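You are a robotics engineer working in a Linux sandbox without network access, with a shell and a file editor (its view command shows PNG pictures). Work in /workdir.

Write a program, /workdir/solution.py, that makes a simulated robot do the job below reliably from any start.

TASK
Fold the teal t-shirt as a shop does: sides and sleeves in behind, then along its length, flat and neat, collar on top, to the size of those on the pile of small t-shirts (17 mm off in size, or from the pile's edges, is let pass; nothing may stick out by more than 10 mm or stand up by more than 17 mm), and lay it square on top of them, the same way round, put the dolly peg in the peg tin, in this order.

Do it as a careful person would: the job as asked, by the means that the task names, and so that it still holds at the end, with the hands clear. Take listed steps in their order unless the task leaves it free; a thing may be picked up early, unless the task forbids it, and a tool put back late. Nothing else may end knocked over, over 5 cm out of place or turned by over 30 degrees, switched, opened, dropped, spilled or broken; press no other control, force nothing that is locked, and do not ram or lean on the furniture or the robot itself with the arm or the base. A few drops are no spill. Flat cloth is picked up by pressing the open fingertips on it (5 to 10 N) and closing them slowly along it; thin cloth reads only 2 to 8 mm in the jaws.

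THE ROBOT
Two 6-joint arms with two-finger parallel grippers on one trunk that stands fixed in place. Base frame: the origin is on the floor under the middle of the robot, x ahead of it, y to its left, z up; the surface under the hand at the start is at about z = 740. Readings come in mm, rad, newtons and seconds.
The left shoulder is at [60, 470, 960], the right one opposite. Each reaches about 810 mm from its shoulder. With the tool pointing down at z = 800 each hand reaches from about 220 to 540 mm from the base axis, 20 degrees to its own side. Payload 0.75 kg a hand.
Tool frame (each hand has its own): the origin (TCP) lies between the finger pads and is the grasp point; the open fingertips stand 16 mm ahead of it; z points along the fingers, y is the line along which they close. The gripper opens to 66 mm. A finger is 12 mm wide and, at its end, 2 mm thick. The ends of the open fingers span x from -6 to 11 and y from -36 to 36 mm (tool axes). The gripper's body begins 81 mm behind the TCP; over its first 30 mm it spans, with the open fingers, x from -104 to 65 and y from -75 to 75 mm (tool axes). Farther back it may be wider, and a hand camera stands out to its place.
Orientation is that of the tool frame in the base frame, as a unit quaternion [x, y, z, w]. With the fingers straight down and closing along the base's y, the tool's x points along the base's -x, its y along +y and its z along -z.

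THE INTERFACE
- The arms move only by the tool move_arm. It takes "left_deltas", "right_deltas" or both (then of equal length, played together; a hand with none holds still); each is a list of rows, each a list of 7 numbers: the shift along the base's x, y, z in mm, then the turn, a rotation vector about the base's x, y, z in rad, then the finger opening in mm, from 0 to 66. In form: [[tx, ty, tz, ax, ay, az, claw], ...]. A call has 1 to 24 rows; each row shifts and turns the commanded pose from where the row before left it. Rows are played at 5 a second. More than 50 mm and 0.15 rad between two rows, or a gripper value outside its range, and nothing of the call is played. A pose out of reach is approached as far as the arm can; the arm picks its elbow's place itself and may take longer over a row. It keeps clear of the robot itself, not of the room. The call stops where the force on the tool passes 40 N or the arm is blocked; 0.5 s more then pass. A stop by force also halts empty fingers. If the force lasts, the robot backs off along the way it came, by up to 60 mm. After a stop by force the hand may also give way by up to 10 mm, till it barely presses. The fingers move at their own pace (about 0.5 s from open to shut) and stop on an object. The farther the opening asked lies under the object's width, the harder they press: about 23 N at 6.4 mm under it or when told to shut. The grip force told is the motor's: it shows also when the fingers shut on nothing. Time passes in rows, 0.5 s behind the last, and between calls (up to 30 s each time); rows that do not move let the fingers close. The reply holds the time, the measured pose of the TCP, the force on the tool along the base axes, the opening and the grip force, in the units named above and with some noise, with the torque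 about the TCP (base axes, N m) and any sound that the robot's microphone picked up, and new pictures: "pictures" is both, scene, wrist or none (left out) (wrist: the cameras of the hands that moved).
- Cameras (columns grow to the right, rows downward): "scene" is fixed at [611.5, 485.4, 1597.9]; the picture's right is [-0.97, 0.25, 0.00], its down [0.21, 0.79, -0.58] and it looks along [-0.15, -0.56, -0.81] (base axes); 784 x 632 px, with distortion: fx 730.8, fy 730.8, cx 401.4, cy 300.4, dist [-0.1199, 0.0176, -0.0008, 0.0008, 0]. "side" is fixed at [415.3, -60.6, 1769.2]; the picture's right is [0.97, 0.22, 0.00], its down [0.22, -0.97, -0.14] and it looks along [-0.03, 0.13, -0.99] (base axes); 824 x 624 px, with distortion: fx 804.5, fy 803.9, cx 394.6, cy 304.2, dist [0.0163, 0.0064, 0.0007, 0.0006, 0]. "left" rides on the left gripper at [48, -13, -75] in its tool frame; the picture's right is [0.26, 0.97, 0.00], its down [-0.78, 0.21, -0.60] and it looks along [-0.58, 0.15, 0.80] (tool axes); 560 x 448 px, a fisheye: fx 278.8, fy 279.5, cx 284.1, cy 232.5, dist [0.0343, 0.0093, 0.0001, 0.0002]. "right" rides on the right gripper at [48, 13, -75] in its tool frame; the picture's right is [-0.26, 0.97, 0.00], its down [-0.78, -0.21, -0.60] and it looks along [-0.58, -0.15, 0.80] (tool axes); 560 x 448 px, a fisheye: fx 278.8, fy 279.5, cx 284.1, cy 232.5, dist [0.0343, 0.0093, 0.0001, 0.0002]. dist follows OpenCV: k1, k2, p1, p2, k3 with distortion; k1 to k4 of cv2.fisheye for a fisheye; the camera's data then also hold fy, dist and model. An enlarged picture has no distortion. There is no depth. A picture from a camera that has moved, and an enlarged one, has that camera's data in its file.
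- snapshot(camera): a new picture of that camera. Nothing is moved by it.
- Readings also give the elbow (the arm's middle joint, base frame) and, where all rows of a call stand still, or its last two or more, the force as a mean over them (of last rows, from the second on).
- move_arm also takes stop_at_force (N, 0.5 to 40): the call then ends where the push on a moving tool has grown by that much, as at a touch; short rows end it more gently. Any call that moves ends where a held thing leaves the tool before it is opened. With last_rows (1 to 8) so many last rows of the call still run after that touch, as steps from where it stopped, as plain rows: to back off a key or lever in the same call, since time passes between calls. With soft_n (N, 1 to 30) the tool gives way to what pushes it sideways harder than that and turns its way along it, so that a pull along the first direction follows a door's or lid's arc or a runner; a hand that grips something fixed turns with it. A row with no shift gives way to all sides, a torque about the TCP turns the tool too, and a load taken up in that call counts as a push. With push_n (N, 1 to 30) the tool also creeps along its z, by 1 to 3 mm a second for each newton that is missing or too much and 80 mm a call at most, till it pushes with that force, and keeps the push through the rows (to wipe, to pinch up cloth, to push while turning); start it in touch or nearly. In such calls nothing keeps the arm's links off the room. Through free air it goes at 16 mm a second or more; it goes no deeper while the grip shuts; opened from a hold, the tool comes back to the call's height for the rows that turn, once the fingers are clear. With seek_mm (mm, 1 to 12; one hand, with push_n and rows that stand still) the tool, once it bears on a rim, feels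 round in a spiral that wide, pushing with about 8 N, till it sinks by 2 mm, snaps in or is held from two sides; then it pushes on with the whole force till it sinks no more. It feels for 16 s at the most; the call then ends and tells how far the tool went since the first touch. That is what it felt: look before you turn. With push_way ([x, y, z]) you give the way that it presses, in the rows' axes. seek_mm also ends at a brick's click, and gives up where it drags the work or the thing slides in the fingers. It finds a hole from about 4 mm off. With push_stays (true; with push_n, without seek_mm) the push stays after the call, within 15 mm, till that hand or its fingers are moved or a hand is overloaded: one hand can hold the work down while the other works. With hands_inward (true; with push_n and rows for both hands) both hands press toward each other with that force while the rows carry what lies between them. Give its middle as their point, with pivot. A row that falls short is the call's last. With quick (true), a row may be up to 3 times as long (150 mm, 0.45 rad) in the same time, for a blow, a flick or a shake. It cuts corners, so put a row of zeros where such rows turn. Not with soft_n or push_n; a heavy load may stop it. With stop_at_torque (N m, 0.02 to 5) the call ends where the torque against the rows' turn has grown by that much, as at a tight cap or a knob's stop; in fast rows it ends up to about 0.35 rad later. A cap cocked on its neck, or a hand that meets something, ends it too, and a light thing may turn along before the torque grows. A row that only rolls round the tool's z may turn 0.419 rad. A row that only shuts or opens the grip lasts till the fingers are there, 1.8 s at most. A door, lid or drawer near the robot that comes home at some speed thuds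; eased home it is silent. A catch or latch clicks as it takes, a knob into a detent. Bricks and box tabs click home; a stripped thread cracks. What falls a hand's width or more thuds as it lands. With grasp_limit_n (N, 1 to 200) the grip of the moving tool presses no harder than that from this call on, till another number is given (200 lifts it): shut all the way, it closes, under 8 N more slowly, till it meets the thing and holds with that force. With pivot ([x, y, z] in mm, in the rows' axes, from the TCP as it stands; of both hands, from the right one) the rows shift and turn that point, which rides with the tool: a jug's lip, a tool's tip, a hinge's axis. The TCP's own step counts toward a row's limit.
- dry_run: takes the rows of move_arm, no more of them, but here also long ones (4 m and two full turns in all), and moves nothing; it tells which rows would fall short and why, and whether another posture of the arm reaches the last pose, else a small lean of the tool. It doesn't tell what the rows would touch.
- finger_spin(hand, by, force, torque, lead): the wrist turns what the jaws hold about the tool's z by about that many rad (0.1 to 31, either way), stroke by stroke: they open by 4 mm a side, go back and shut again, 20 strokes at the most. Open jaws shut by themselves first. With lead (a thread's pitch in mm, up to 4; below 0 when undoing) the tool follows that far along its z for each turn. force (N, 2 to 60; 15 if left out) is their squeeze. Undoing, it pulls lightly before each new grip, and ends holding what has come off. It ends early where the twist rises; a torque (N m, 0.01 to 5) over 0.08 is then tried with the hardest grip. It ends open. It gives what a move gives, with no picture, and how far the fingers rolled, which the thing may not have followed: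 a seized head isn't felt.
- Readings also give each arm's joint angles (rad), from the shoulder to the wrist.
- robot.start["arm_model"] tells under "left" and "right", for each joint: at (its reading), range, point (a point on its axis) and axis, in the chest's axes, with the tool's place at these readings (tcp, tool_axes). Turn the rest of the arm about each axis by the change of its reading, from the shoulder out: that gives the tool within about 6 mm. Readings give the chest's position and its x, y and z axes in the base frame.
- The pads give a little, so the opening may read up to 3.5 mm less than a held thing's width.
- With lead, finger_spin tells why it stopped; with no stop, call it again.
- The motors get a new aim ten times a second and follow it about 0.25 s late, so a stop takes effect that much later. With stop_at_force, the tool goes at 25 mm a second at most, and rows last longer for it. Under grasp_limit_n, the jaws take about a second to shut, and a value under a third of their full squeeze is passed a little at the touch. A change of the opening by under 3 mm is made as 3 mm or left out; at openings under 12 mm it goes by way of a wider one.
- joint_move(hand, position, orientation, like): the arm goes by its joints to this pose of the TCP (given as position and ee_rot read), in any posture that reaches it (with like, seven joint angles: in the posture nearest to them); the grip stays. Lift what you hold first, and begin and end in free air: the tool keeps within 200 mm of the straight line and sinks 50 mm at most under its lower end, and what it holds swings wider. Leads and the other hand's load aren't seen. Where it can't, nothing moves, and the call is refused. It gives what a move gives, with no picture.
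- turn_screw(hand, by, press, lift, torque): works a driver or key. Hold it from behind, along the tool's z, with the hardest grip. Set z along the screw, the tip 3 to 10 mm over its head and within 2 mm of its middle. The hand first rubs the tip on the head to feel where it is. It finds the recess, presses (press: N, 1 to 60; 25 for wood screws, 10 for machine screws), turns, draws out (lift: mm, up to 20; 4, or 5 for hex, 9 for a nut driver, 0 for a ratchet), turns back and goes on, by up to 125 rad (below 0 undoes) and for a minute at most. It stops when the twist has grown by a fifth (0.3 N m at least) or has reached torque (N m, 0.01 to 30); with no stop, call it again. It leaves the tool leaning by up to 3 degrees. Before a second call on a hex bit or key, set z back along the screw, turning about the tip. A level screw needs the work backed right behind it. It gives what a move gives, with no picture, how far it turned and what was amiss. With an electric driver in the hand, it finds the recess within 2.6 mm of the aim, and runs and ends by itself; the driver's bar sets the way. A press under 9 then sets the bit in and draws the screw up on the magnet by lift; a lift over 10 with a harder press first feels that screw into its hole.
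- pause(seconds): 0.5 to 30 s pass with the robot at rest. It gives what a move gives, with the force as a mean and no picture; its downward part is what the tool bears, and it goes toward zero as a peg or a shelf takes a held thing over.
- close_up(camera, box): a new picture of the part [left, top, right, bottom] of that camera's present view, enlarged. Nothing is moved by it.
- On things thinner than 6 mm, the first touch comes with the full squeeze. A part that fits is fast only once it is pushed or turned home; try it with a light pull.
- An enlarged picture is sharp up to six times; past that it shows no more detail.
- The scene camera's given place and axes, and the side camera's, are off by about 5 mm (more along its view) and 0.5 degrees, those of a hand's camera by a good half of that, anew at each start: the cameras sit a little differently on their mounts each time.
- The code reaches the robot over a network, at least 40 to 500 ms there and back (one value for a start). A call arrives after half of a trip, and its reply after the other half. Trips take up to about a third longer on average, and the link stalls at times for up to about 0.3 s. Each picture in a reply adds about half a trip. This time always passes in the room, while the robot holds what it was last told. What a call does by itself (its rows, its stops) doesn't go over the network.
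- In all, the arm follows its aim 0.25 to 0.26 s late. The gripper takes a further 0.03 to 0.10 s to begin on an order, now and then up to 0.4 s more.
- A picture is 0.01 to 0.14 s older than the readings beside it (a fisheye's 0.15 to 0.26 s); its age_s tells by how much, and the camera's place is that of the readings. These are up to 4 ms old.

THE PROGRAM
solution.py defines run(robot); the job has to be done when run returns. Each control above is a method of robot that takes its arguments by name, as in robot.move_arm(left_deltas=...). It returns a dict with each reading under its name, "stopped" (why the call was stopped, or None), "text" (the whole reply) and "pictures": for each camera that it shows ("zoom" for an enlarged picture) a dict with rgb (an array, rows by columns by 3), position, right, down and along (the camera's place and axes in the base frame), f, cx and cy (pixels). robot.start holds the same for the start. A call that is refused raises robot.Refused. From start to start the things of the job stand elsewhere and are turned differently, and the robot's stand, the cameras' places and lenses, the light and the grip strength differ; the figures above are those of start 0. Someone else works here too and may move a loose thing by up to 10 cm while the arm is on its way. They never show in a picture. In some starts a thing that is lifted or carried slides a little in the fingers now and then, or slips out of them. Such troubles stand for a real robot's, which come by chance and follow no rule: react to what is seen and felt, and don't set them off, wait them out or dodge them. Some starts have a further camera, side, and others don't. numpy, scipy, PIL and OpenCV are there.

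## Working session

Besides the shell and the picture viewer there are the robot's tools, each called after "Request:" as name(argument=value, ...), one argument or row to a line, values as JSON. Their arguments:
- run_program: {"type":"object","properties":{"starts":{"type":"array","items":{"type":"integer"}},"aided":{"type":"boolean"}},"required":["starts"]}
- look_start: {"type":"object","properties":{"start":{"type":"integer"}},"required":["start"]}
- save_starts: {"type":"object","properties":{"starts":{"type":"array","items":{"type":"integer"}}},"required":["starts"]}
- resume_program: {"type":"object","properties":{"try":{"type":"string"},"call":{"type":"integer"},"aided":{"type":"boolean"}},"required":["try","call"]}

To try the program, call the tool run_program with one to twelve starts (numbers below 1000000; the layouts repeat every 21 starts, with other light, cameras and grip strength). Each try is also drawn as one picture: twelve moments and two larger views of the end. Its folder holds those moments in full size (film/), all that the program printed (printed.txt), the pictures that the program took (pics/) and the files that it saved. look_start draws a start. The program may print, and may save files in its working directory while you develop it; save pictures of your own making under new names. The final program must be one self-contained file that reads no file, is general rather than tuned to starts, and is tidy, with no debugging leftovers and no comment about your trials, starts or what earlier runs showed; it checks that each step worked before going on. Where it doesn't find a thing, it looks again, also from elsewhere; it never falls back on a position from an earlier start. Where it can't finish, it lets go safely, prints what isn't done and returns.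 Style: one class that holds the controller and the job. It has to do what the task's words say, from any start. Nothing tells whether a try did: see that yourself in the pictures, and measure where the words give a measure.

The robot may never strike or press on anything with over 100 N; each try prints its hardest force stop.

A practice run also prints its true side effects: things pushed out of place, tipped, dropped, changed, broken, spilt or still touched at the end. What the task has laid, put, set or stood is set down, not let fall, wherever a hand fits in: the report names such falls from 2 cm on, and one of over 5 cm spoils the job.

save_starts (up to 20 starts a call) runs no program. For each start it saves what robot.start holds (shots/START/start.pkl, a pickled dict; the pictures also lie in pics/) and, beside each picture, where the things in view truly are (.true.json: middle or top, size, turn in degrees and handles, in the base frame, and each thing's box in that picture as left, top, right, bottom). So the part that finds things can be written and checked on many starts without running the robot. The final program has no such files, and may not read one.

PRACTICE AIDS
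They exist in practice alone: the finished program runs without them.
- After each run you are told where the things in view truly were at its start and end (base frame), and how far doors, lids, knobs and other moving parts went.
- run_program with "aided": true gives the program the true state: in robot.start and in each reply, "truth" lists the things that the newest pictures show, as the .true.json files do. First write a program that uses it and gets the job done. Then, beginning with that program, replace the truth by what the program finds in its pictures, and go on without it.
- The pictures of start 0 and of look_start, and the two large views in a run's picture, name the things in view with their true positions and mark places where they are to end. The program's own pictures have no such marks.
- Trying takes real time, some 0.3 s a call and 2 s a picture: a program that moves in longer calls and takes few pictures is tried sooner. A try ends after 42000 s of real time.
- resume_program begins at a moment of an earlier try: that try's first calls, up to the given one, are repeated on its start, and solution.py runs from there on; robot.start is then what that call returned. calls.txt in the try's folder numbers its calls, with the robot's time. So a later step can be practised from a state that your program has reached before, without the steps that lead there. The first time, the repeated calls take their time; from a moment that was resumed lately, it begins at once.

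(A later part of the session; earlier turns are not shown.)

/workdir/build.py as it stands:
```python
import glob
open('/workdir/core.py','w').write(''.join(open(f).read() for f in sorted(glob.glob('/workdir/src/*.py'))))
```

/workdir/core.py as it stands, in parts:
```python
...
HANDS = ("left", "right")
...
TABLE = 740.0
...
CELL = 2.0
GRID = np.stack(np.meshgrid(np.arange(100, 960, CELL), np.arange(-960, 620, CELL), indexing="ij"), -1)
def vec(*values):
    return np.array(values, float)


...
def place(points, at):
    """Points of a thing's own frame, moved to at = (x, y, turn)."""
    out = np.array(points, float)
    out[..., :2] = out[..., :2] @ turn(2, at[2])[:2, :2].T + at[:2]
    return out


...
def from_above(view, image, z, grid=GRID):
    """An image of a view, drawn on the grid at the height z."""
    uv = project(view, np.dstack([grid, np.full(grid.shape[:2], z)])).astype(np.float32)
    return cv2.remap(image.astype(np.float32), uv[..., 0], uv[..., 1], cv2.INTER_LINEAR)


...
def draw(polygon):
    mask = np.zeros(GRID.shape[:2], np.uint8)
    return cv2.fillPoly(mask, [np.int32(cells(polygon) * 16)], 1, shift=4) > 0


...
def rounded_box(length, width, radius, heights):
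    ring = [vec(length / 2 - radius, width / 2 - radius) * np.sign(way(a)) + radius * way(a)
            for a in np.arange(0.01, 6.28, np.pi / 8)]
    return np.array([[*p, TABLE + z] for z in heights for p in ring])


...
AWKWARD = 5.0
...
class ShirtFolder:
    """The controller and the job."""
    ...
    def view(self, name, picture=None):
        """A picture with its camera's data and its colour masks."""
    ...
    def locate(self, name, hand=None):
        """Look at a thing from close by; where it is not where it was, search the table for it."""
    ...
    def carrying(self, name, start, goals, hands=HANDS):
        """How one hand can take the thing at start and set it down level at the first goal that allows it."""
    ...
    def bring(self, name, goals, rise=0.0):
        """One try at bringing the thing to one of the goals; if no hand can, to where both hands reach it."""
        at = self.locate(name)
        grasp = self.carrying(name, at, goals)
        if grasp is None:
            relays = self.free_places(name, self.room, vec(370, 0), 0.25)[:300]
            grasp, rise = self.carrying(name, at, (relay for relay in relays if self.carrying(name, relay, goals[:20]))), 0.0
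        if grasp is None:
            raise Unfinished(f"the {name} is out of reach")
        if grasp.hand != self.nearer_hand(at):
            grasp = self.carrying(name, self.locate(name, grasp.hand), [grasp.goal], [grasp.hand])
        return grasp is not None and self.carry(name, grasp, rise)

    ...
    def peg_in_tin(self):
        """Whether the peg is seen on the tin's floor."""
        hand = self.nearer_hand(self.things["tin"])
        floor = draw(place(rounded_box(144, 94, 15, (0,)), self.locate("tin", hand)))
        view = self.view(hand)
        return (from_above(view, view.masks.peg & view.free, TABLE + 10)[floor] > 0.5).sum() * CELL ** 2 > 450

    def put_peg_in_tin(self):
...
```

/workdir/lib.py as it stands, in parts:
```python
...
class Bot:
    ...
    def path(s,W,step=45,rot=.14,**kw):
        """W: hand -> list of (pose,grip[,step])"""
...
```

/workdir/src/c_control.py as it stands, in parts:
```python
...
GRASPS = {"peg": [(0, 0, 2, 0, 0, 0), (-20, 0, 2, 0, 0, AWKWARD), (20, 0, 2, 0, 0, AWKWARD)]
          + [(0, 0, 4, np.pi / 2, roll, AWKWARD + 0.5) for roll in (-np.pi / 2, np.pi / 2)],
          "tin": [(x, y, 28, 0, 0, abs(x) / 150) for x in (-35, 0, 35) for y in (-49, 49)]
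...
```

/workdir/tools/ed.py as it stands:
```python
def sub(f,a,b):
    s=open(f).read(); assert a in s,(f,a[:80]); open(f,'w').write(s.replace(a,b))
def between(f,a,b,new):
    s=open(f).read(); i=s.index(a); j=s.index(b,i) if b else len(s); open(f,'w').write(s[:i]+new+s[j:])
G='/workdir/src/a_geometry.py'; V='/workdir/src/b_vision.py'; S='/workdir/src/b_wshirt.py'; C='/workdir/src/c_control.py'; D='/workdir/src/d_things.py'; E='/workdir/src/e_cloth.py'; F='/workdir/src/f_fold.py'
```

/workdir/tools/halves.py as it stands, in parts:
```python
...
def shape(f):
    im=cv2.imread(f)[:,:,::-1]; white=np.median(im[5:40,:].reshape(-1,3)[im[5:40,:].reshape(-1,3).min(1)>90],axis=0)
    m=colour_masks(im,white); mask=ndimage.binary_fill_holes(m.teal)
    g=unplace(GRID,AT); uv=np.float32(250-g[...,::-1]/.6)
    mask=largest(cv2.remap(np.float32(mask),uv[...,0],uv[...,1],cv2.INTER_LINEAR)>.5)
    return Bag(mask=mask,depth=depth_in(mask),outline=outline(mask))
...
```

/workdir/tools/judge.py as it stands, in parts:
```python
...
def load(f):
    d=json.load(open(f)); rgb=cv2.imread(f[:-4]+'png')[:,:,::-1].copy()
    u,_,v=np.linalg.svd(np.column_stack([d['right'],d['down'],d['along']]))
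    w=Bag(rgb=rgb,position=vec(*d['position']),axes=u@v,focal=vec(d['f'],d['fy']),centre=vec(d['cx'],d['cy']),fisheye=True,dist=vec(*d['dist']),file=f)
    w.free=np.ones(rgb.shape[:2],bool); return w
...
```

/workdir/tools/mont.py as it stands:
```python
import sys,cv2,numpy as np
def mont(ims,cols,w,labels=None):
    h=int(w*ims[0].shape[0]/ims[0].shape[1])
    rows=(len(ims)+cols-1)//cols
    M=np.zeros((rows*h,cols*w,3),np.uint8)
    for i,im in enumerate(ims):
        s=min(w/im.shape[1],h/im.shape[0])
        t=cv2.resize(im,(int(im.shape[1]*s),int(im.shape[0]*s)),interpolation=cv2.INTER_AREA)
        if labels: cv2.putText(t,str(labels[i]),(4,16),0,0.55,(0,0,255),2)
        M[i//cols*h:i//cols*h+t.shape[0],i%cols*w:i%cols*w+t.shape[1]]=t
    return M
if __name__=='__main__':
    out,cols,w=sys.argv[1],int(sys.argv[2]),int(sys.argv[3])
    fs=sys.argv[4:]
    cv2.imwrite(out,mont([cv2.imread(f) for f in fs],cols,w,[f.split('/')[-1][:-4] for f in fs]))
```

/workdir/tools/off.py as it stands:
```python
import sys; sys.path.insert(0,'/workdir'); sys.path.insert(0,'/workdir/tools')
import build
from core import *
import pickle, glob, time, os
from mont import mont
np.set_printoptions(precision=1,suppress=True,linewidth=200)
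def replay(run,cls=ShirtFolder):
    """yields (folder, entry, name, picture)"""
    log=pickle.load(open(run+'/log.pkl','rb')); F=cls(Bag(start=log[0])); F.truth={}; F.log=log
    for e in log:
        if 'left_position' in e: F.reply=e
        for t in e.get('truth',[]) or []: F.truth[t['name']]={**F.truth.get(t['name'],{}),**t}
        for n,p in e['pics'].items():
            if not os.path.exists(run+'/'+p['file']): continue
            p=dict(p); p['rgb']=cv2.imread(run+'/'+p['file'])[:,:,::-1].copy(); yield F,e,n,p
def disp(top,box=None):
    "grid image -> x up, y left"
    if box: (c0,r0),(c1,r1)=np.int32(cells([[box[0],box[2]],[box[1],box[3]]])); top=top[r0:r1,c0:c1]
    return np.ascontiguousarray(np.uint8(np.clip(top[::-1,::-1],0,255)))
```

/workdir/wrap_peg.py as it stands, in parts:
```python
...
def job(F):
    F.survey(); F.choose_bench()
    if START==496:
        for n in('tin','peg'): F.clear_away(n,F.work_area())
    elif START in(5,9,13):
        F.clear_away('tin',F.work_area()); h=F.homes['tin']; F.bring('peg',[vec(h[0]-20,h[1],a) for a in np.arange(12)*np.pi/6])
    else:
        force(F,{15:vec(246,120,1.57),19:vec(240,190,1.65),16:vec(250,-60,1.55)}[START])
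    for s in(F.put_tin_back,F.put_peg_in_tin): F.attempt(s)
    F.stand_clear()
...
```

```bash
cd /workdir; grep -h "^CARR" runs/057_start{15,19,16}/out.txt; cat src/b_vision.py src/b_wshirt.py
```

```text
CARRY peg left tip [  0.   0. 744.] tilt -0.2 roll -1.5707963267948966 cost 6.02 goal [246.  120.    1.6]
CARRIED False
CARRY peg left tip [  0.   0. 742.] tilt 0.1 roll 0 cost 0.22 goal [564.2 148.9   3.7]
CARRIED True
CARRY peg left tip [  0.   0. 744.] tilt -0.3 roll -1.5707963267948966 cost 6.12 goal [240.  190.    1.6]
CARRIED True
CARRY peg left tip [  0.   0. 744.] tilt -0.3 roll -1.5707963267948966 cost 6.12 goal [503.5 179.    0.1]
CARRIED False
CARRY peg left tip [  0.   0. 742.] tilt 0.4 roll 0 cost 1.37 goal [503.1 179.    3.2]
CARRIED True
CARRY peg left tip [  0.   0. 742.] tilt 0.2 roll 0 cost 0.24 goal [350.   60.    0.5]
CARRIED True
CARRY peg left tip [  0.   0. 742.] tilt 0.8 roll 0 cost 1.73 goal [250.  -60.    1.6]
CARRIED True
CARRY peg left tip [  0.   0. 742.] tilt 0.8 roll 0 cost 0.98 goal [558.9  15.8   3.1]
CARRIED True
def project(view, points):
    """Pixels of points in a view; far outside the picture where the camera cannot see them."""
    p = (points - view.position) @ view.axes
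    r = np.hypot(p[..., 0], p[..., 1]) + 1e-9
    k = view.dist
    if view.fisheye:
        t = np.arctan2(r, p[..., 2])
        flat = p[..., :2] * (t * (1 + t * t * (k[0] + t * t * (k[1] + t * t * (k[2] + t * t * k[3])))) / r)[..., None]
        hidden = t > 2.0
    else:
        flat = p[..., :2] / np.maximum(p[..., 2:], 1e-3)
        x, y = flat[..., 0], flat[..., 1]
        s = np.minimum(x * x + y * y, 2.0)
        flat = flat * (1 + s * (k[0] + s * (k[1] + s * k[4])))[..., None] + np.stack(
            [2 * k[2] * x * y + k[3] * (s + 2 * x * x), k[2] * (s + 2 * y * y) + 2 * k[3] * x * y], -1)
        hidden = s > 1.5
    return np.where(hidden[..., None], -1e4, flat * view.focal + view.centre)


def ground(view, pixels, z):
    """Where the rays through some pixels meet the height z."""
    m = (np.asarray(pixels, float).reshape(-1, 1, 2) - view.centre) / view.focal
    undo = cv2.fisheye.undistortPoints if view.fisheye else cv2.undistortPoints
    rays = np.c_[undo(m, np.eye(3), view.dist)[:, 0], np.ones(len(m))] @ view.axes.T
    return (view.position + rays * ((z - view.position[2]) / np.minimum(rays[:, 2], -1e-3))[:, None])[:, :2]


def from_above(view, image, z, grid=GRID):
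    """An image of a view, drawn on the grid at the height z."""
    uv = project(view, np.dstack([grid, np.full(grid.shape[:2], z)])).astype(np.float32)
    return cv2.remap(image.astype(np.float32), uv[..., 0], uv[..., 1], cv2.INTER_LINEAR)


def cells(points):
    """Grid (column, row) of table points."""
    return ((np.asarray(points)[..., :2] - GRID[0, 0]) / CELL)[..., ::-1]


def sample(image, points):
    at = np.moveaxis(cells(points)[..., ::-1], -1, 0)
    return ndimage.map_coordinates(np.asarray(image, np.float32), at, order=1, mode="nearest")


def draw(polygon):
    mask = np.zeros(GRID.shape[:2], np.uint8)
    return cv2.fillPoly(mask, [np.int32(cells(polygon) * 16)], 1, shift=4) > 0


def depth_in(mask):
    """Distance to the mask's border, positive inside."""
    inside, outside = (cv2.distanceTransform(np.uint8(m), cv2.DIST_L2, 5).clip(0, 1000) for m in (mask, ~mask))
    return CELL * np.where(mask, inside - 0.5, 0.5 - outside)


def largest(mask):
    count, labels, stats, _ = cv2.connectedComponentsWithStats(np.uint8(mask), connectivity=4)
    return labels == 1 + stats[1:, cv2.CC_STAT_AREA].argmax() if count > 1 else mask


def outline(mask):
    """The border of a mask as table points, counterclockwise, one for each cell's length."""
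    line = max(cv2.findContours(np.uint8(mask), cv2.RETR_EXTERNAL, cv2.CHAIN_APPROX_NONE)[0], key=len)[:, 0]
    line = ndimage.gaussian_filter1d(line[:, ::-1] * CELL + GRID[0, 0], 1.0, axis=0, mode="wrap")
    line = line if cv2.contourArea(np.float32(line), True) > 0 else line[::-1]
    run = np.r_[0, np.cumsum(norm(np.diff(line, axis=0)))]
    return np.stack([np.interp(np.arange(0, run[-1], CELL), run, c) for c in line.T], -1)


def border(polygon):
    ends = zip(polygon, np.roll(polygon, -1, axis=0))
    return np.vstack([np.linspace(a, b, int(norm(b - a) / 6), endpoint=False) for a, b in ends])


def settle(depth, points, at):
    """The place near at where the points lie best on a mask's border, given the depth in that mask."""
    return least_squares(lambda at: sample(depth, place(points, at)), at, loss="soft_l1", f_scale=2,
                         x_scale=(1, 1, 0.01), max_nfev=60).x


def colour_masks(rgb, white):
    """Which pixels show what, by their colour against the table's."""
    light = cv2.GaussianBlur(rgb, (0, 0), 0.7).astype(np.float32) / np.float32(white)
    hue, sat, val = cv2.split(cv2.cvtColor(light, cv2.COLOR_RGB2HSV))
    level = np.percentile(val, 97)
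    return Bag(
        teal=(hue > 150) & (hue < 215) & (sat > 0.27) & (val > 0.04 * level),
        tin=((hue < 14) | (hue > 340)) & (sat > 0.42) & (val > 0.1 * level),
        pile=(hue > 14) & (hue < 34) & (sat > 0.45) & (val > 0.25 * level),
        peg=(hue > 22) & (hue < 52) & (sat > 0.2) & (val > 0.3 * level),
        duck=(hue > 38) & (hue < 75) & (sat > 0.35) & (val > 0.25 * level),
        ink=(hue > 38) & (hue <= 150) & (sat > 0.27) & (val > 0.25 * level),
        dark=(sat < 0.45) & (val < 0.3 * level), val=val / level)


def mirrored(half):
    """A whole outline from its left half."""
    half = np.array(half, float)
    return np.vstack([half, half[::-1] * vec(1, -1)])


def rounded_box(length, width, radius, heights):
    ring = [vec(length / 2 - radius, width / 2 - radius) * np.sign(way(a)) + radius * way(a)
            for a in np.arange(0.01, 6.28, np.pi / 8)]
    return np.array([[*p, TABLE + z] for z in heights for p in ring])


# The solid things: points on their skin (long side along x), and the height of their middle.
PILE_TOP, PILE_SIZE = TABLE + 62, vec(226, 186)
FOLDED = mirrored([(97, 0), (101, 32), (108, 50), (89, 89), (-10, 89), (-98, 83), (-106, 72), (-109, 0)])
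NECKLINE = vec(100, 0) - vec(57, 55) * way(np.linspace(-1.1, 1.1, 15))
THINGS = {
    "tin": Bag(skin=np.vstack([rounded_box(149, 99, 19, (6, 49)), rounded_box(140, 90, 15, (1,))]), z=TABLE + 25),
    "peg": Bag(skin=np.vstack([rounded_box(107, 15, 6, (7,)), rounded_box(100, 8, 3, (1, 14))]), z=TABLE + 7),
    "pile": Bag(skin=np.array([[*p, z] for p in FOLDED for z in (PILE_TOP - 11, PILE_TOP - 4)]), z=PILE_TOP - 8)}
SPOKES = np.array([way(a) for a in np.arange(6) * np.pi / 6])


def extent(pixels):
    """Middle and half width of a blob along each spoke."""
    along = pixels @ SPOKES.T
    return np.array([along.max(0) + along.min(0), along.max(0) - along.min(0)]) / 2


def sightings(view, name):
    """The blobs of a view that could be the thing, each with its rough place and whether it is wholly seen."""
    thing, found = THINGS[name], []
    count, labels, stats, _ = cv2.connectedComponentsWithStats(np.uint8(getattr(view.masks, name)))
    for label in 1 + np.flatnonzero(stats[1:, cv2.CC_STAT_AREA] > 40):
        blob = np.uint8(labels == label)
        ring = cv2.dilate(blob, np.ones((7, 7))) > blob
        hull = cv2.convexHull(cv2.findNonZero(blob))[:, 0].astype(float)
        spots = ground(view, hull, thing.z)
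        if spots[:, 0].min() < 120 or abs(spots).max() > 960 or blob.sum() < 0.45 * cv2.contourArea(np.float32(hull)):
            continue
        centre = vec(*cv2.minAreaRect(np.float32(spots))[0])
        seen = extent(hull) + [[0], [0.5]]
        turns = np.arange(0, 2 * np.pi if name == "pile" else np.pi, 0.05)
        misfit = [abs(extent(project(view, place(thing.skin, vec(*centre, a))))[1] - seen[1]).mean() for a in turns]
        whole = view.free[ring].all() and view.masks.dark[ring].mean() < 0.3
        if min(misfit) < 1 + (0.13 if whole or name == "peg" else 0.3) * seen[1].mean():
            found.append(Bag(view=view, seen=seen, whole=whole, at=vec(*centre, turns[np.argmin(misfit)])))
    return found


def sighting_error(sighting, name, at):
    model = extent(project(sighting.view, place(THINGS[name].skin, at)))
    return ((model - sighting.seen) * [[0.6], [0.25]]).ravel()


def agreeing(found, within):
    """The biggest group of sightings that tell the same place."""
    groups = [[b for b in found if norm(a.at[:2] - b.at[:2]) < within] for a in found]
    return max(groups, key=lambda g: len({id(s.view) for s in g}), default=[])


def sharpness(view):
    """How well a view shows each cell of the table: better from near and from straight above."""
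    ray = np.dstack([GRID, np.full(GRID.shape[:2], TABLE)]) - view.position
    return ray[..., 2] ** 2 / (ray * ray).sum(-1) ** 2


def table_room(views, used):
    """Each cell's distance from the table's near edges: long straight steps in brightness around the used cells."""
    inside = GRID[used].mean(0)
    slope, total = 0, 1e-12
    for view in views:
        m = view.masks
        plain = view.free & (cv2.dilate(np.uint8(m.teal | m.tin | m.duck), np.ones((5, 5))) == 0)
        weight = cv2.erode(np.uint8(from_above(view, plain, TABLE) > 0.99), np.ones((9, 9))) * sharpness(view)
        shade = cv2.GaussianBlur(np.log(from_above(view, m.val, TABLE) + 0.15), (0, 0), 1.5)
        slope = slope + np.dstack(np.gradient(shade)) * weight[..., None]
        total = total + weight
    slope = slope / total[..., None]
    steep = (norm(slope) > 0.006) & (GRID[..., 0] > 200)
    points, slope = GRID[steep] - inside, slope[steep]

    def edge(angle):
        square = -slope @ way(angle) > 0.9 * norm(slope)
        reach = np.int32(np.clip(points[square] @ way(angle) / CELL, 0, 599))
        length = CELL * np.bincount(reach, np.minimum(norm(slope[square]) / 0.015, 1), 600)
        length[:int(((GRID[used] - inside) @ way(angle)).max() / CELL) - 10] = 0
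        strong = np.flatnonzero(length > max(260, 0.5 * length.max()))
        return length.max(), (strong[0] + length[strong[0]:strong[0] + 8].argmax()) * CELL if len(strong) else 2000

    skew = max(np.radians(np.arange(-60, 60, 0.7)), key=lambda a: edge(a + np.pi)[0] + edge(a + np.pi / 2)[0])
    rooms = [edge(skew + a)[1] - (GRID - inside) @ way(skew + a) for a in np.arange(1, 4) * np.pi / 2]
    return np.minimum(np.min(rooms, axis=0), GRID[..., 0] - 200)


def cloth_pixels(view):
    """The pixels that show the shirt, its print included."""
    teal = view.masks.teal & view.free
    whole = ndimage.binary_fill_holes(teal)
    labels = cv2.connectedComponents(np.uint8(view.masks.ink & view.free))[1]
    for label in np.unique(labels[cv2.dilate(np.uint8(teal), np.ones((5, 5))) > 0])[1:]:
        blob = np.uint8(labels == label)
        if teal[cv2.dilate(blob, np.ones((7, 7))) > cv2.dilate(blob, np.ones((3, 3)))].mean() > 0.4:
            whole |= cv2.dilate(blob, np.ones((3, 3))) > 0
    return ndimage.binary_fill_holes(whole)


def cloth_map(views, z=TABLE + 4, carve=40):
    """The shirt from above, as the best views of each cell show it; the others cut up to carve mm off its rim."""
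    votes, duck = np.zeros((2, *GRID.shape[:2]))
    seen, bare = np.zeros((2, *GRID.shape[:2]), bool)
    for view in views:
        pixels = cloth_pixels(view)
        sees = from_above(view, view.free & (pixels | ~view.masks.dark), z) > 0.99
        vote = sees * (from_above(view, cv2.GaussianBlur(np.float32(pixels), (0, 0), 0.6), z) - 0.5)
        votes += vote * sharpness(view) ** 2
        duck = np.maximum(duck, from_above(view, view.masks.duck & pixels, z))
        seen |= sees
        bare |= vote < 0
    cloth = (votes > 0) & ~(bare & (depth_in(votes > 0) < carve))
    mask = largest(cv2.morphologyEx(np.uint8(cloth), cv2.MORPH_OPEN, np.ones((3, 3))) > 0)
    area = mask.sum() * CELL ** 2
    if area < 6000:
        return None
    mask = ndimage.binary_fill_holes(mask)
    rim = cv2.dilate(np.uint8(mask), np.ones((5, 5))) > mask
    return Bag(mask=mask, area=area, centre=GRID[mask].mean(0), outline=outline(mask), depth=depth_in(mask),
               duck=GRID[mask & (duck > 0.5)], hidden=1 - seen[rim].mean(), views=views)


# The shirt in its own frame: the origin in the middle of the hem, x toward the collar.
HALF_WIDTH, LENGTH, HALF_FOLDED, FOLDED_LENGTH = 156.0, 428.0, 91.0, 231.0
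SIDE_OUT = [(0, 0), (0, HALF_WIDTH), (245, HALF_WIDTH), (226, 182), (298, 234), (385, 135), (LENGTH, 48), (LENGTH - 9, 0)]
SIDE_IN = [(0, 0), (0, HALF_FOLDED), (406, HALF_FOLDED), (LENGTH, 48), (LENGTH - 9, 0)]
SHIRT, STRIP = mirrored(SIDE_OUT), mirrored(SIDE_IN)
HALF_DONE = np.vstack([SIDE_IN, SHIRT[len(SIDE_OUT):]])
# Its corners from the left shoulder round to the right one: the way each points, and between which x it lies.
RING = [(0.7, (360, 410)), (1.5, (250, 340)), (2.36, (-50, 60)), (-2.36, (-50, 60)), (-1.5, (250, 340)), (-0.7, (360, 410))]
QUARTERS = np.array([(1, 1), (1, -1), (-1, -1), (-1, 1)], float)
# The folded shirt follows a stroke only after so much of it, and drifts by so much besides.
STROKE_SLACK, STROKE_DRIFT = 11.0, vec(2, -5)


def corners(cloth, radius=28):
    """The outline's convex corners, each with the way it points and how sharp it is (0 straight, 0.5 square)."""
    disc = np.array([r * way(a) for r in np.linspace(0.3, 1, 4) * radius for a in np.arange(24) * np.pi / 12])
    covered = sample(cloth.mask, cloth.outline[:, None] + disc)
    sharp = 1 - 2 * covered.mean(1)
    peaks = np.flatnonzero((sharp == ndimage.maximum_filter1d(sharp, 21, mode="wrap")) & (sharp > 0.12))
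    return [Bag(index=i, point=cloth.outline[i], out=-unit(covered[i] @ disc), sharp=sharp[i]) for i in peaks]


def left_first(ends):
    return sorted(ends, key=lambda end: -end.point[1])


def edges(cloth):
    """The stretches of the outline from corner to corner, counterclockwise, each with the doubt that it is the hem."""
    found = []
    for first, second in permutations(corners(cloth), 2):
        span = second.point - first.point
        line = np.roll(cloth.outline, -first.index, axis=0) - first.point
        end = (second.index - first.index) % len(line)
        bulge = abs(line[:end] @ left_of(unit(span))).max()
        steps = np.array([20, 45, 70])
        sides = np.vstack([line[-steps], line[(end + steps) % len(line)] - span])
        slants = wrap(bearing(sides) - bearing(span) - np.pi / 2)
        doubt = ((norm(span) - 303) / 28) ** 2 + (bulge / 24) ** 2 + np.log1p((slants / 0.45) ** 2).sum() / 1.5
        found.append(Bag(ends=(first, second), length=norm(span), doubt=doubt))
    return found


def lie(cloth, shape, at):
    """How the cloth lies against a shape: the shape's place, their overlap, and the cloth's bounds in that frame."""
    at = settle(cloth.depth, border(shape), at)
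    mask, local = draw(place(shape, at)), unplace(cloth.outline, at)
    return Bag(at=at, overlap=(mask & cloth.mask).sum() / (mask | cloth.mask).sum(), low=local.min(0), high=local.max(0))


def best_lie(cloth):
    """How the cloth lies against the shape of the open shirt, at the turn that fits best."""
    starts = (vec(*(cloth.centre - 222 * way(angle)), angle) for angle in np.arange(-6, 6) * np.pi / 6)
    return max((lie(cloth, SHIRT, at) for at in starts), key=lambda fit: fit.overlap)


def sleeve_area(cloth, at):
    """How much cloth lies beside the body, on the side where it is less."""
    x, y = unplace(GRID[cloth.mask], at).T
    return min(((x > 190) & (y * side > HALF_WIDTH - 6)).sum() for side in (1, -1)) * CELL ** 2


def side_edge(cloth, at, side, start, end):
    """The straight line y(x), in a frame, along one side of the cloth between two values of x."""
    x, y = unplace(cloth.outline, at).T
    along = (x > start) & (x < end) & (y * side > 0)
    return np.poly1d(np.polyfit(x[along], y[along], 1))


def neck(cloth, at):
    """The y, in a frame, of the middle between the two high points beside the collar."""
    x, y = unplace(cloth.outline, at).T
    return max(np.arange(-30, 31), key=lambda middle: sum(x[abs(y - middle - side) < 4].max(initial=0) for side in (50, -50)))


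def squared(cloth, at, start, end):
    """A folded shirt in the frame midway between a stretch of its sides: its bounds, and its width there."""
    left, right = (side_edge(cloth, at, side, start, end) for side in (1, -1))
    middle = (left + right) / 2
    at = vec(*place(vec(0, middle(0)), at), at[2] + np.arctan(middle[1]))
    local = unplace(cloth.outline, at)
    return Bag(at=at, low=local.min(0), high=local.max(0), width=(left - right)((start + end) / 2))


def corner_offsets(cloth, at, goal):
    """How far the folded shirt's corners lie from their places at a goal; what sticks out of it counts half."""
    points, local = QUARTERS * vec(90, 80), unplace(cloth.outline, goal)
    offsets = unplace(place(points, at), goal) - points
    return offsets + ((local.min(0) + local.max(0)) / 2 - offsets.mean(0)) / 2


def smoothing_stroke(offsets):
    """Start and end of a stroke that draws out the corner which falls most short of its place; None if none does."""
    short = np.maximum(-offsets * QUARTERS, 0)
    worst = norm(short).argmax()
    if norm(short[worst]) < 5:
        return None
    pull = 0.6 * short[worst] * QUARTERS[worst] - 0.4 * offsets[worst]
    stroke = unit(pull) * min(0.9 * norm(pull) + STROKE_SLACK, 45) - STROKE_DRIFT
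    end = QUARTERS[worst] * vec(62, 50) + stroke * min(0.5, 20 / norm(stroke))
    return end - stroke, end
```

```bash
cd /workdir; cat tools/judge.py; df -h /workdir | tail -1; du -sh runs
```

```text
"""end state of unaided runs: last picture above the pile against the bare pile's picture from the same place"""
from off import *
import json,glob,os
def load(f):
    d=json.load(open(f)); rgb=cv2.imread(f[:-4]+'png')[:,:,::-1].copy()
    u,_,v=np.linalg.svd(np.column_stack([d['right'],d['down'],d['along']]))
    w=Bag(rgb=rgb,position=vec(*d['position']),axes=u@v,focal=vec(d['f'],d['fy']),centre=vec(d['cx'],d['cy']),fisheye=True,dist=vec(*d['dist']),file=f)
    w.free=np.ones(rgb.shape[:2],bool); return w
ims=[]
for r in sys.argv[2:]:
    fs=sorted(glob.glob(r+'/pics/*_right.json'),key=lambda f:int(os.path.basename(f).split('_')[0])); ds=[json.load(open(f)) for f in fs]
    idx=[i for i,d in enumerate(ds) if d['position'][2]>1080 and d['along'][2]<-.8 and d['position'][1]<-300 and i>8]
    last=idx[-1]; same=[i for i in idx if norm(vec(*ds[i]['position'])-ds[last]['position'])<45 and norm(vec(*ds[i]['along'])-ds[last]['along'])<.15]
    white=ShirtFolder.table_colour(load(fs[1])); vs=[load(fs[i]) for i in same]
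    for v in vs: v.masks=colour_masks(v.rgb,white)
    area=[(from_above(v,v.masks.pile,793)>.5).sum()*4 for v in vs]
    bare=[v for v,a in zip(vs,area) if largest(from_above(v,v.masks.pile,793)>.5).sum()*4>25000]; B=bare[-1]; V=vs[-1]
    m=ndimage.binary_fill_holes(largest(from_above(B,B.masks.pile,793)>.5)); dep=depth_in(m)
    at=min((settle(dep,border(FOLDED),vec(*GRID[m].mean(0),a)) for a in(-.6,0,.6)),key=lambda at:abs(sample(dep,place(border(FOLDED),at))).mean())
    P=unplace(outline(m),at); c=cloth_map([V],PILE_TOP+12); L=unplace(c.outline,at)
    over=np.r_[P.min(0)-L.min(0),L.max(0)-P.max(0)]
    print(r,'lays',len(bare),'pile',np.ptp(P,axis=0).round(),'shirt',np.ptp(L,axis=0).round(),'over(back,right,collar,left)',over.round())
    g=np.stack(np.meshgrid(np.arange(150,-150,-.7),np.arange(140,-140,-.7),indexing='ij'),-1)
    im=np.uint8(from_above(V,V.rgb,PILE_TOP+12,place(g,at)))[:,:,::-1].copy()
    cv2.polylines(im,[np.int32((vec(140,150)-P[:,::-1])/.7)],True,(0,0,255),1); cv2.putText(im,r.split('start')[1],(4,18),0,.6,(0,0,255),2); ims.append(im)
    cv2.imwrite(r+'/end.jpg',im)
cv2.imwrite(sys.argv[1],mont(ims,4,400))
/dev/vda        252G  8.7G   73G  11% /
6.8G	runs
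```

```bash
cd /workdir; for k in 15 19; do grep -A6 "^CARRY.*roll -1" runs/057_start$k/out.txt | cut -c1-160; done
```

```text
CARRY peg left tip [  0.   0. 744.] tilt -0.2 roll -1.5707963267948966 cost 6.02 goal [246.  120.    1.6]
#33 move/<genexpr> t=72.2 real=2 l:[279. 105. 870.] t-0.2 e=[-2.  3. 79.] Fz=-1 g=36.1
#34 move/<genexpr> t=76.6 real=2 l:[282. 103. 793.] t-0.2 e=[1. 2. 2.] Fz=4 g=36.1
#35 move/<genexpr> t=79.0 real=1 l:[281. 103. 746.] t-0.2 e=[1. 2. 0.] Fz=8 g=12.2
#36 move/<genexpr> t=80.8 real=1 l:[260. 113. 761.] t-0.2 e=[14. -7.  1.] Fz=0 g=0.0
    !! ['stopped in row 3 (left hand): the held thing left the tool; the commanded pose is now the measured one']
#37 move/<genexpr> t=82.7 real=1 l:[261. 115. 823.] t-0.2 e=[ 1.  1. -3.] Fz=-4 g=13.1
CARRY peg left tip [  0.   0. 744.] tilt -0.3 roll -1.5707963267948966 cost 6.12 goal [240.  190.    1.6]
#33 move/<genexpr> t=65.2 real=2 l:[319.  75. 870.] t-0.3 e=[-2.  4. 79.] Fz=-0 g=36.1
#34 move/<genexpr> t=70.0 real=3 l:[323.  73. 792.] t-0.3 e=[1. 2. 1.] Fz=2 g=36.1
#35 move/<genexpr> t=72.2 real=1 l:[323.  72. 745.] t-0.3 e=[ 1.  1. -1.] Fz=4 g=14.6
#36 move/<genexpr> t=74.1 real=2 l:[241. 190. 761.] t-0.3 e=[1. 0. 1.] Fz=-5 g=14.6
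#37 move/<genexpr> t=75.3 real=1 l:[240. 192. 746.] t-0.3 e=[0. 2. 0.] Fz=3 g=14.6
#38 move/<genexpr> t=77.1 real=1 l:[241. 191. 810.] t-0.3 e=[ 1.  1. -1.] Fz=-7 g=27.7
--
CARRY peg left tip [  0.   0. 744.] tilt -0.3 roll -1.5707963267948966 cost 6.12 goal [503.5 179.    0.1]
#45 move/<genexpr> t=92.8 real=2 l:[238. 196. 871.] t-0.3 e=[-3.  2. 80.] Fz=-0 g=35.6
#46 move/<genexpr> t=96.8 real=2 l:[243. 194. 795.] t-0.3 e=[2. 1. 4.] Fz=3 g=35.6
#47 move/<genexpr> t=98.8 real=1 l:[243. 195. 746.] t-0.3 e=[2. 1. 0.] Fz=2 g=0.0
#48 move/<genexpr> t=100.5 real=1 l:[242. 195. 812.] t-0.3 e=[1. 2. 1.] Fz=-5 g=12.9
CARRIED False
#49 move/<genexpr> t=104.5 real=2 l:[363. 193. 933.] t0.1 e=[-121.    1.  -61.] Fz=-1 g=66.1
```

```bash
cd /workdir; sed -i 's/(0, 0, 4, np.pi \/ 2, roll/(0, 0, 0, np.pi \/ 2, roll/' src/c_control.py; python build.py; sed -i 's/16:vec(250,-60,1.55)}/16:vec(250,-60,1.55),11:vec(240,60,1.57),18:vec(246,150,1.6)}/' wrap_peg.py; cp wrap_peg.py solution.py
```

```text
(no output)
```

Request:
run_program(
  starts=[15,19,11,18],
  aided=true,
)

```text
start 15: the program ran to its end; ended at 131 s after 57 calls; force stops 1, the hardest at 40 N; side effects: none; picture: runs/058_start15/film.png
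truly, at the start (base frame, mm): teal t-shirt middle [408.0, -176.0, 766.0], its own corners (two of the hem, then the upper outer ends) [[425.0, -183.0, 741.0], [396.0, -124.0, 741.0], [376.0, -86.0, 745.0], [469.0, -254.0, 741.0]], the middle of its top edge [416.0, -61.0, 741.0], 24% lying open; dolly peg middle [274.0, 101.0, 747.0], turned 9.0 degrees; peg tin top [558.0, 151.0, 744.0], turned -59.0 degrees; peg tin middle [558.0, 151.0, 765.0], turned -59.0 degrees
truly, at the end (base frame, mm): teal t-shirt middle [408.0, -176.0, 766.0], its own corners (two of the hem, then the upper outer ends) [[425.0, -183.0, 741.0], [396.0, -124.0, 741.0], [376.0, -86.0, 745.0], [469.0, -254.0, 741.0]], the middle of its top edge [416.0, -61.0, 741.0], 24% lying open; dolly peg middle [493.0, 138.0, 778.0], turned 51.0 degrees; peg tin top [551.0, 154.0, 744.0], turned -63.0 degrees; folded orange t-shirt middle [459.0, -587.0, 792.0], turned -73.0 degrees; folded grey t-shirt middle [470.0, -586.0, 771.0], turned -72.0 degrees; folded yellow t-shirt middle [463.0, -580.0, 750.0], turned -74.0 degrees

start 19: the program ran to its end; ended at 115 s after 54 calls; force stops 0; side effects: none; picture: runs/058_start19/film.png
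truly, at the start (base frame, mm): teal t-shirt middle [435.0, -159.0, 766.0], its own corners (two of the hem, then the upper outer ends) [[449.0, -172.0, 741.0], [440.0, -106.0, 741.0], [433.0, -64.0, 745.0], [468.0, -252.0, 741.0]], the middle of its top edge [479.0, -52.0, 741.0], 24% lying open; dolly peg middle [321.0, 69.0, 747.0], turned 31.0 degrees; peg tin top [503.0, 176.0, 744.0], turned -86.0 degrees; peg tin middle [503.0, 176.0, 765.0], turned -86.0 degrees
truly, at the end (base frame, mm): teal t-shirt middle [435.0, -159.0, 766.0], its own corners (two of the hem, then the upper outer ends) [[449.0, -172.0, 741.0], [440.0, -106.0, 741.0], [433.0, -64.0, 745.0], [468.0, -252.0, 741.0]], the middle of its top edge [479.0, -52.0, 741.0], 24% lying open; dolly peg middle [503.0, 179.0, 751.0], turned -86.0 degrees; peg tin top [504.0, 175.0, 744.0], turned -86.0 degrees; folded orange t-shirt middle [544.0, -500.0, 792.0], turned -81.0 degrees; folded grey t-shirt middle [556.0, -495.0, 771.0], turned -80.0 degrees; folded yellow t-shirt middle [550.0, -491.0, 750.0], turned -82.0 degrees

start 11: the program ran to its end; ended at 97 s after 52 calls; force stops 0; side effects: none; picture: runs/058_start11/film.png
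truly, at the start (base frame, mm): teal t-shirt middle [509.0, -184.0, 766.0], its own corners (two of the hem, then the upper outer ends) [[527.0, -191.0, 741.0], [493.0, -133.0, 741.0], [471.0, -97.0, 745.0], [575.0, -258.0, 741.0]], the middle of its top edge [508.0, -69.0, 741.0], 24% lying open; dolly peg middle [326.0, 35.0, 747.0], turned 125.0 degrees; peg tin top [488.0, 86.0, 744.0], turned -108.0 degrees; peg tin middle [488.0, 86.0, 765.0], turned -108.0 degrees
truly, at the end (base frame, mm): teal t-shirt middle [509.0, -184.0, 766.0], its own corners (two of the hem, then the upper outer ends) [[527.0, -191.0, 741.0], [493.0, -133.0, 741.0], [471.0, -97.0, 745.0], [575.0, -258.0, 741.0]], the middle of its top edge [508.0, -69.0, 741.0], 24% lying open; dolly peg middle [493.0, 93.0, 751.0], turned -108.0 degrees; peg tin top [490.0, 94.0, 744.0], turned -108.0 degrees; folded orange t-shirt middle [492.0, -664.0, 792.0], turned -90.0 degrees; folded grey t-shirt middle [505.0, -665.0, 771.0], turned -89.0 degrees; folded yellow t-shirt middle [496.0, -661.0, 750.0], turned -91.0 degrees

start 18: the program ran to its end; ended at 117 s after 61 calls; force stops 0; side effects: none; picture: runs/058_start18/film.png
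truly, at the start (base frame, mm): teal t-shirt middle [455.0, -186.0, 766.0], its own corners (two of the hem, then the upper outer ends) [[472.0, -193.0, 741.0], [440.0, -135.0, 741.0], [420.0, -98.0, 745.0], [518.0, -263.0, 741.0]], the middle of its top edge [459.0, -72.0, 741.0], 24% lying open; dolly peg middle [294.0, 42.0, 747.0], turned 158.0 degrees; peg tin top [430.0, 151.0, 744.0], turned -86.0 degrees; peg tin middle [430.0, 151.0, 765.0], turned -86.0 degrees
truly, at the end (base frame, mm): teal t-shirt middle [455.0, -186.0, 766.0], its own corners (two of the hem, then the upper outer ends) [[472.0, -193.0, 741.0], [440.0, -135.0, 741.0], [420.0, -98.0, 745.0], [518.0, -263.0, 741.0]], the middle of its top edge [459.0, -72.0, 741.0], 24% lying open; dolly peg middle [430.0, 153.0, 751.0], turned 97.0 degrees; peg tin top [431.0, 149.0, 744.0], turned -86.0 degrees; folded orange t-shirt middle [358.0, -630.0, 792.0], turned -71.0 degrees; folded grey t-shirt middle [369.0, -629.0, 771.0], turned -70.0 degrees; folded yellow t-shirt middle [361.0, -624.0, 750.0], turned -72.0 degrees
```

```bash
cd /workdir; grep -h "^CARR" runs/058_*/out.txt
```

```text
CARRY peg left tip [  0.   0. 740.] tilt -0.3 roll -1.5707963267948966 cost 6.15 goal [240.   60.    1.6]
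CARRIED True
CARRY peg left tip [  0.   0. 740.] tilt -0.3 roll 1.5707963267948966 cost 6.14 goal [488.6  86.    2.8]
CARRIED True
CARRY peg left tip [  0.   0. 740.] tilt -0.3 roll -1.5707963267948966 cost 6.12 goal [246.  120.    1.6]
CARRIED True
CARRY peg left tip [  0.   0. 740.] tilt -0.3 roll -1.5707963267948966 cost 6.12 goal [564.2 148.7   3.1]
CARRIED False
CARRY peg left tip [  0.   0. 740.] tilt -0.3 roll -1.5707963267948966 cost 6.12 goal [246.  150.    1.6]
CARRIED True
CARRY peg left tip [  0.   0. 740.] tilt -0.2 roll -1.5707963267948966 cost 6.02 goal [430.6 153.    0.1]
CARRIED True
CARRY peg left tip [  0.   0. 740.] tilt -0.3 roll -1.5707963267948966 cost 6.12 goal [240.  190.    1.6]
CARRIED True
CARRY peg left tip [  0.   0. 740.] tilt -0.3 roll -1.5707963267948966 cost 6.12 goal [503.  179.5   0.1]
CARRIED True
```

```bash
cd /workdir; tail -16 runs/058_start15/out.txt | cut -c1-220
```

```text
CARRY peg left tip [  0.   0. 740.] tilt -0.3 roll -1.5707963267948966 cost 6.12 goal [564.2 148.7   3.1]
#45 move/<genexpr> t=100.9 real=2 l:[243. 124. 869.] t-0.3 e=[-2.  5. 82.] Fz=0 g=36.1
#46 move/<genexpr> t=105.0 real=3 l:[246. 120. 786.] t-0.3 e=[ 0. -0. -1.] Fz=4 g=36.1
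#47 move/<genexpr> t=107.3 real=1 l:[245. 120. 742.] t-0.3 e=[-0.  0. -0.] Fz=4 g=14.7
#48 move/<genexpr> t=111.5 real=4 l:[491. 146. 810.] t-0.3 e=[-73.  -3.  -2.] Fz=1 g=14.7
    !! ['left hand out of reach, approached as far as the arm can: row 16 (row 16: joint 6 at its end (1 is at the shoulder); short by 5.0 mm and 0.122 rad)']
#49 move/<genexpr> t=113.9 real=2 l:[498. 136. 776.] t-0.5 e=[  7. -10.  29.] Fz=0 g=13.8
    !! ['stopped in row 6 (left hand): the force on the tool passed its limit at 40 N (the readings are from after the stop); the commanded pose is now the measured one']
#50 move/<genexpr> t=115.6 real=1 l:[491. 148. 810.] t-0.5 e=[-0.  2. -2.] Fz=-4 g=26.9
CARRIED False
#51 move/<genexpr> t=117.3 real=1 l:[490. 151. 860.] t0.2 e=[ -36.  -22. -131.] Fz=-5 g=26.9
    !! ['left hand out of reach, approached as far as the arm can: row 4 (row 4: joint 6 at its end (1 is at the shoulder); short by 10.0 mm and 0.052 rad)']
#52 move/<genexpr> t=119.3 real=1 l:[490. 150. 939.] t-0.5 e=[ -0.  -1. -11.] Fz=-6 g=65.8
    !! ['left hand out of reach, approached as far as the arm can: row 5 (row 5: joint 6 at its end (1 is at the shoulder); short by 27.0 mm and 0.157 rad)']
#54 move/<genexpr> t=125.8 real=2 l:[522. 175. 989.] t0.2 e=[-3.  1. -1.] Fz=-5 g=65.8
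#57 move/<genexpr> t=130.4 real=2 l:[ 298.  472. 1081.] t0.0 e=[-2.  2.  1.] Fz=4 g=65.8 r:[ 302. -472. 1076.] t0.0 e=[ 2. -2. -4.] Fz=6 g=66.0
```

View /workdir/runs/058_start15/film.png

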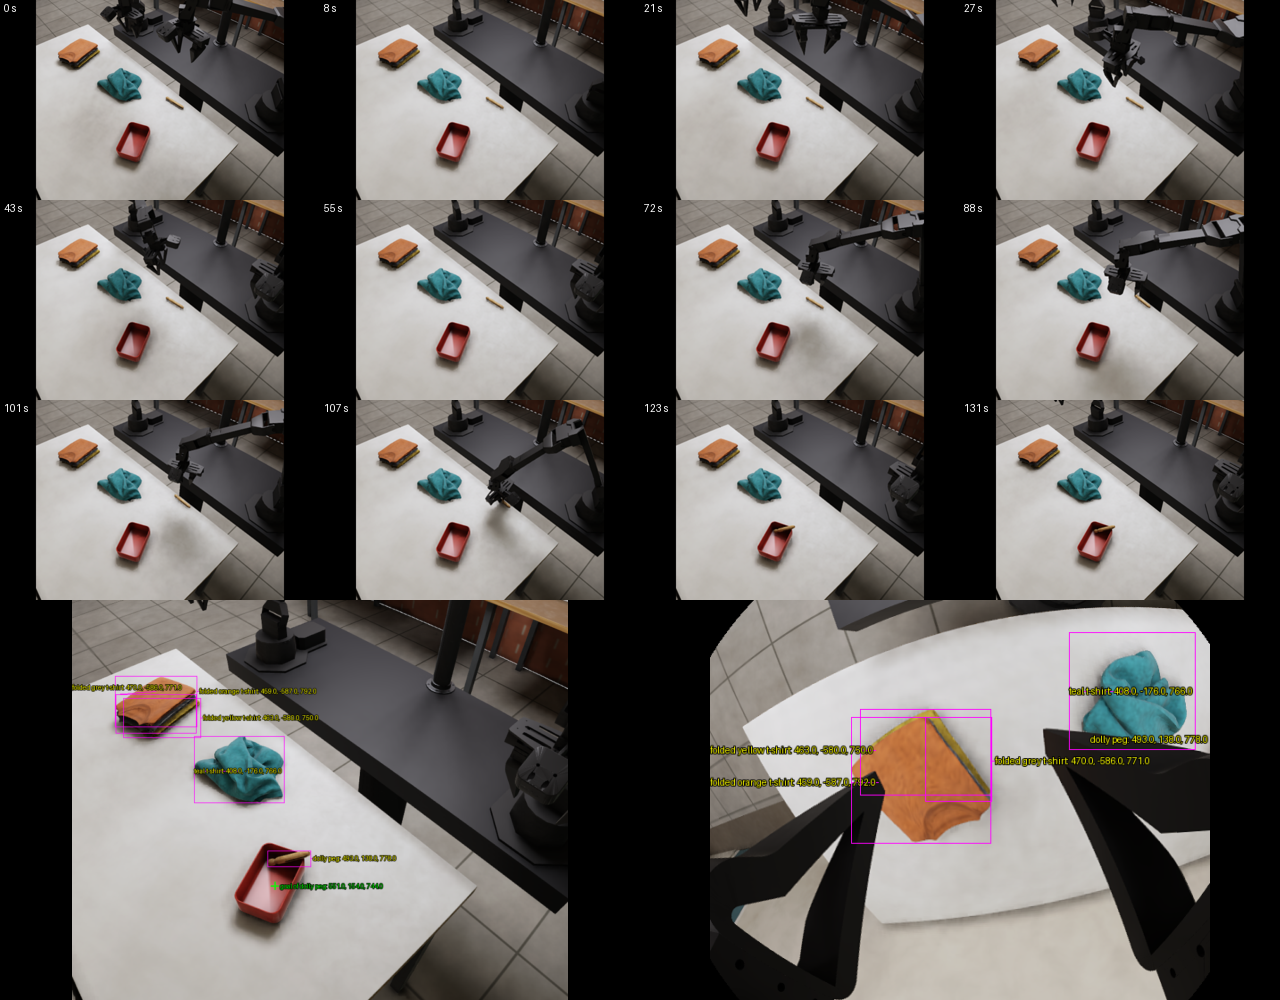

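```bash
cd /workdir; cat tools/off.py; python - <<'E'
import sys; sys.path.insert(0,'tools')
from ed import *
sub(D,'''        """One try at bringing the thing to one of the goals; if no hand can, to where both hands reach it."""
        at = self.locate(name)
''','''        """One try at bringing the thing to a goal; if need be, first away from the trunk, or to where both hands reach."""
        at = self.locate(name)
        grasp = self.carrying(name, at, [at + vec(45, 0, 0)])
        if grasp and grasp.cost >= AWKWARD:
            goals, rise = [grasp.goal], 0.0
''')
sub(D,'''"""Whether the peg is seen on the tin's floor."""''','''"""Whether the peg is seen on the tin's floor, with no end over the rim."""''')
sub(D,'''        return (from_above(view, view.masks.peg & view.free, TABLE + 10)[floor] > 0.5).sum() * CELL ** 2 > 450
''','''        peg = from_above(view, view.masks.peg & view.free, TABLE + 10) > 0.5
        area = ndimage.binary_propagation(peg & floor, mask=peg) * CELL ** 2
        return area[floor].sum() > 450 and area[~floor].sum() < 200
''')
E
python build.py
```

```text
import sys; sys.path.insert(0,'/workdir'); sys.path.insert(0,'/workdir/tools')
import build
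from core import *
import pickle, glob, time, os
from mont import mont
np.set_printoptions(precision=1,suppress=True,linewidth=200)
def replay(run,cls=ShirtFolder):
    """yields (folder, entry, name, picture)"""
    log=pickle.load(open(run+'/log.pkl','rb')); F=cls(Bag(start=log[0])); F.truth={}; F.log=log
    for e in log:
        if 'left_position' in e: F.reply=e
        for t in e.get('truth',[]) or []: F.truth[t['name']]={**F.truth.get(t['name'],{}),**t}
        for n,p in e['pics'].items():
            if not os.path.exists(run+'/'+p['file']): continue
            p=dict(p); p['rgb']=cv2.imread(run+'/'+p['file'])[:,:,::-1].copy(); yield F,e,n,p
def disp(top,box=None):
    "grid image -> x up, y left"
    if box: (c0,r0),(c1,r1)=np.int32(cells([[box[0],box[2]],[box[1],box[3]]])); top=top[r0:r1,c0:c1]
    return np.ascontiguousarray(np.uint8(np.clip(top[::-1,::-1],0,255)))
```

```bash
cd /workdir; cat > tools/intin.py <<'E'
from off import *
for run in sys.argv[1:]:
    if not os.path.exists(run+'/log.pkl'): continue
    log=pickle.load(open(run+'/log.pkl','rb')); F=ShirtFolder(Bag(start=log[0])); F.room=np.ones(GRID.shape[:2])*100
    idx=[i for i,e in enumerate(log) if set(e['pics'])&set(HANDS)]; i=idx[-1]; e=log[i]; n=next(iter(e['pics']))
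    def view(i):
        e=log[i]; F.reply=next(x for x in log[i::-1] if 'left_position' in x); p=dict(e['pics'][n]); p['rgb']=cv2.imread(run+'/'+p['file'])[:,:,::-1].copy(); return F.view(n,p)
    try:
        F.errors=e['errors']; F.things=dict(e['things']); view(next(j for j in idx[1:] if n in log[j]['pics'])); v=view(i)
    except Exception as x: print(run,'skip'); continue
    floor=draw(place(rounded_box(144,94,15,(0,)),F.things['tin']))
    peg=from_above(v,v.masks.peg&v.free,TABLE+10)>.5; a=ndimage.binary_propagation(peg&floor,mask=peg)*4
    print(run[5:],n,a[floor].sum(),a[~floor].sum(),end=' | ')
E
PYTHONPATH=$PYTHONPATH:/workdir:/workdir/tools python tools/intin.py runs/04[4-9]_* runs/05*
```

```text
runs/044_start134 skip
045_start144 left 1444 0 | 045_start145 left 1512 0 | 045_start146 right 1408 0 | 045_start147 left 1388 0 | 045_start148 right 1548 0 | 045_start149 right 1508 0 | 045_start150 left 0 0 | 045_start153 left 1560 0 | 045_start156 left 1360 0 | 045_start157 left 1232 0 | 045_start160 left 1312 0 | 045_start163 left 1340 0 | 047_start176 left 1388 0 | 047_start177 left 1328 0 | 047_start180 left 1452 0 | 047_start181 left 1368 0 | 047_start182 left 1348 0 | 047_start185 left 1316 0 | 047_start186 left 1352 0 | 047_start190 right 1424 0 | 047_start191 right 1500 0 | 047_start193 left 1344 0 | 047_start202 left 1276 0 | 047_start223 left 1392 0 | 048_start192 left 1396 0 | 048_start197 left 1400 0 | 048_start206 left 1336 0 | 048_start227 left 1372 0 | 048_start244 left 1448 0 | 048_start265 left 1412 0 | 048_start286 left 1444 0 | 048_start307 left 1404 0 | 048_start328 left 1336 0 | 048_start349 left 1368 0 | runs/049_start286 skip
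runs/050_start286 skip
runs/051_start286 skip
runs/052_start286 skip
runs/053_start286 skip
runs/054_start286 skip
055_start187 left 1400 0 | 055_start188 right 1268 0 | 055_start195 left 1400 0 | 055_start198 left 1428 0 | 055_start216 left 1460 0 | 055_start370 left 1456 0 | 055_start391 left 1340 0 | 055_start412 left 1352 0 | 055_start433 left 1404 0 | 055_start454 left 1368 0 | 055_start475 left 1348 0 | 055_start496 left 0 0 | 056_start15 right 0 0 | 056_start16 left 1404 0 | 056_start496 left 1368 0 | 056_start5 right 0 0 | 056_start7 right 0 0 | 057_start13 left 1360 0 | 057_start15 left 1408 0 | 057_start16 left 1380 0 | 057_start19 left 1312 0 | 057_start5 left 1132 0 | 057_start9 left 1400 0 | 058_start11 left 1396 0 | 058_start15 left 1144 244 | 058_start18 left 1368 0 | 058_start19 left 1404 0 | [ WARN:0@0.252] global loadsave.cpp:275 findDecoder imread_('runs/044_start134/p006_right.jpg'): can't open/read file: check file path/integrity
[ WARN:0@3.766] global loadsave.cpp:275 findDecoder imread_('runs/049_start286/p006_right.jpg'): can't open/read file: check file path/integrity
[ WARN:0@3.794] global loadsave.cpp:275 findDecoder imread_('runs/050_start286/p006_right.jpg'): can't open/read file: check file path/integrity
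[ WARN:0@3.820] global loadsave.cpp:275 findDecoder imread_('runs/051_start286/p006_right.jpg'): can't open/read file: check file path/integrity
[ WARN:0@3.846] global loadsave.cpp:275 findDecoder imread_('runs/052_start286/p006_right.jpg'): can't open/read file: check file path/integrity
[ WARN:0@3.874] global loadsave.cpp:275 findDecoder imread_('runs/053_start286/p006_right.jpg'): can't open/read file: check file path/integrity
[ WARN:0@3.899] global loadsave.cpp:275 findDecoder imread_('runs/054_start286/p006_right.jpg'): can't open/read file: check file path/integrity
```

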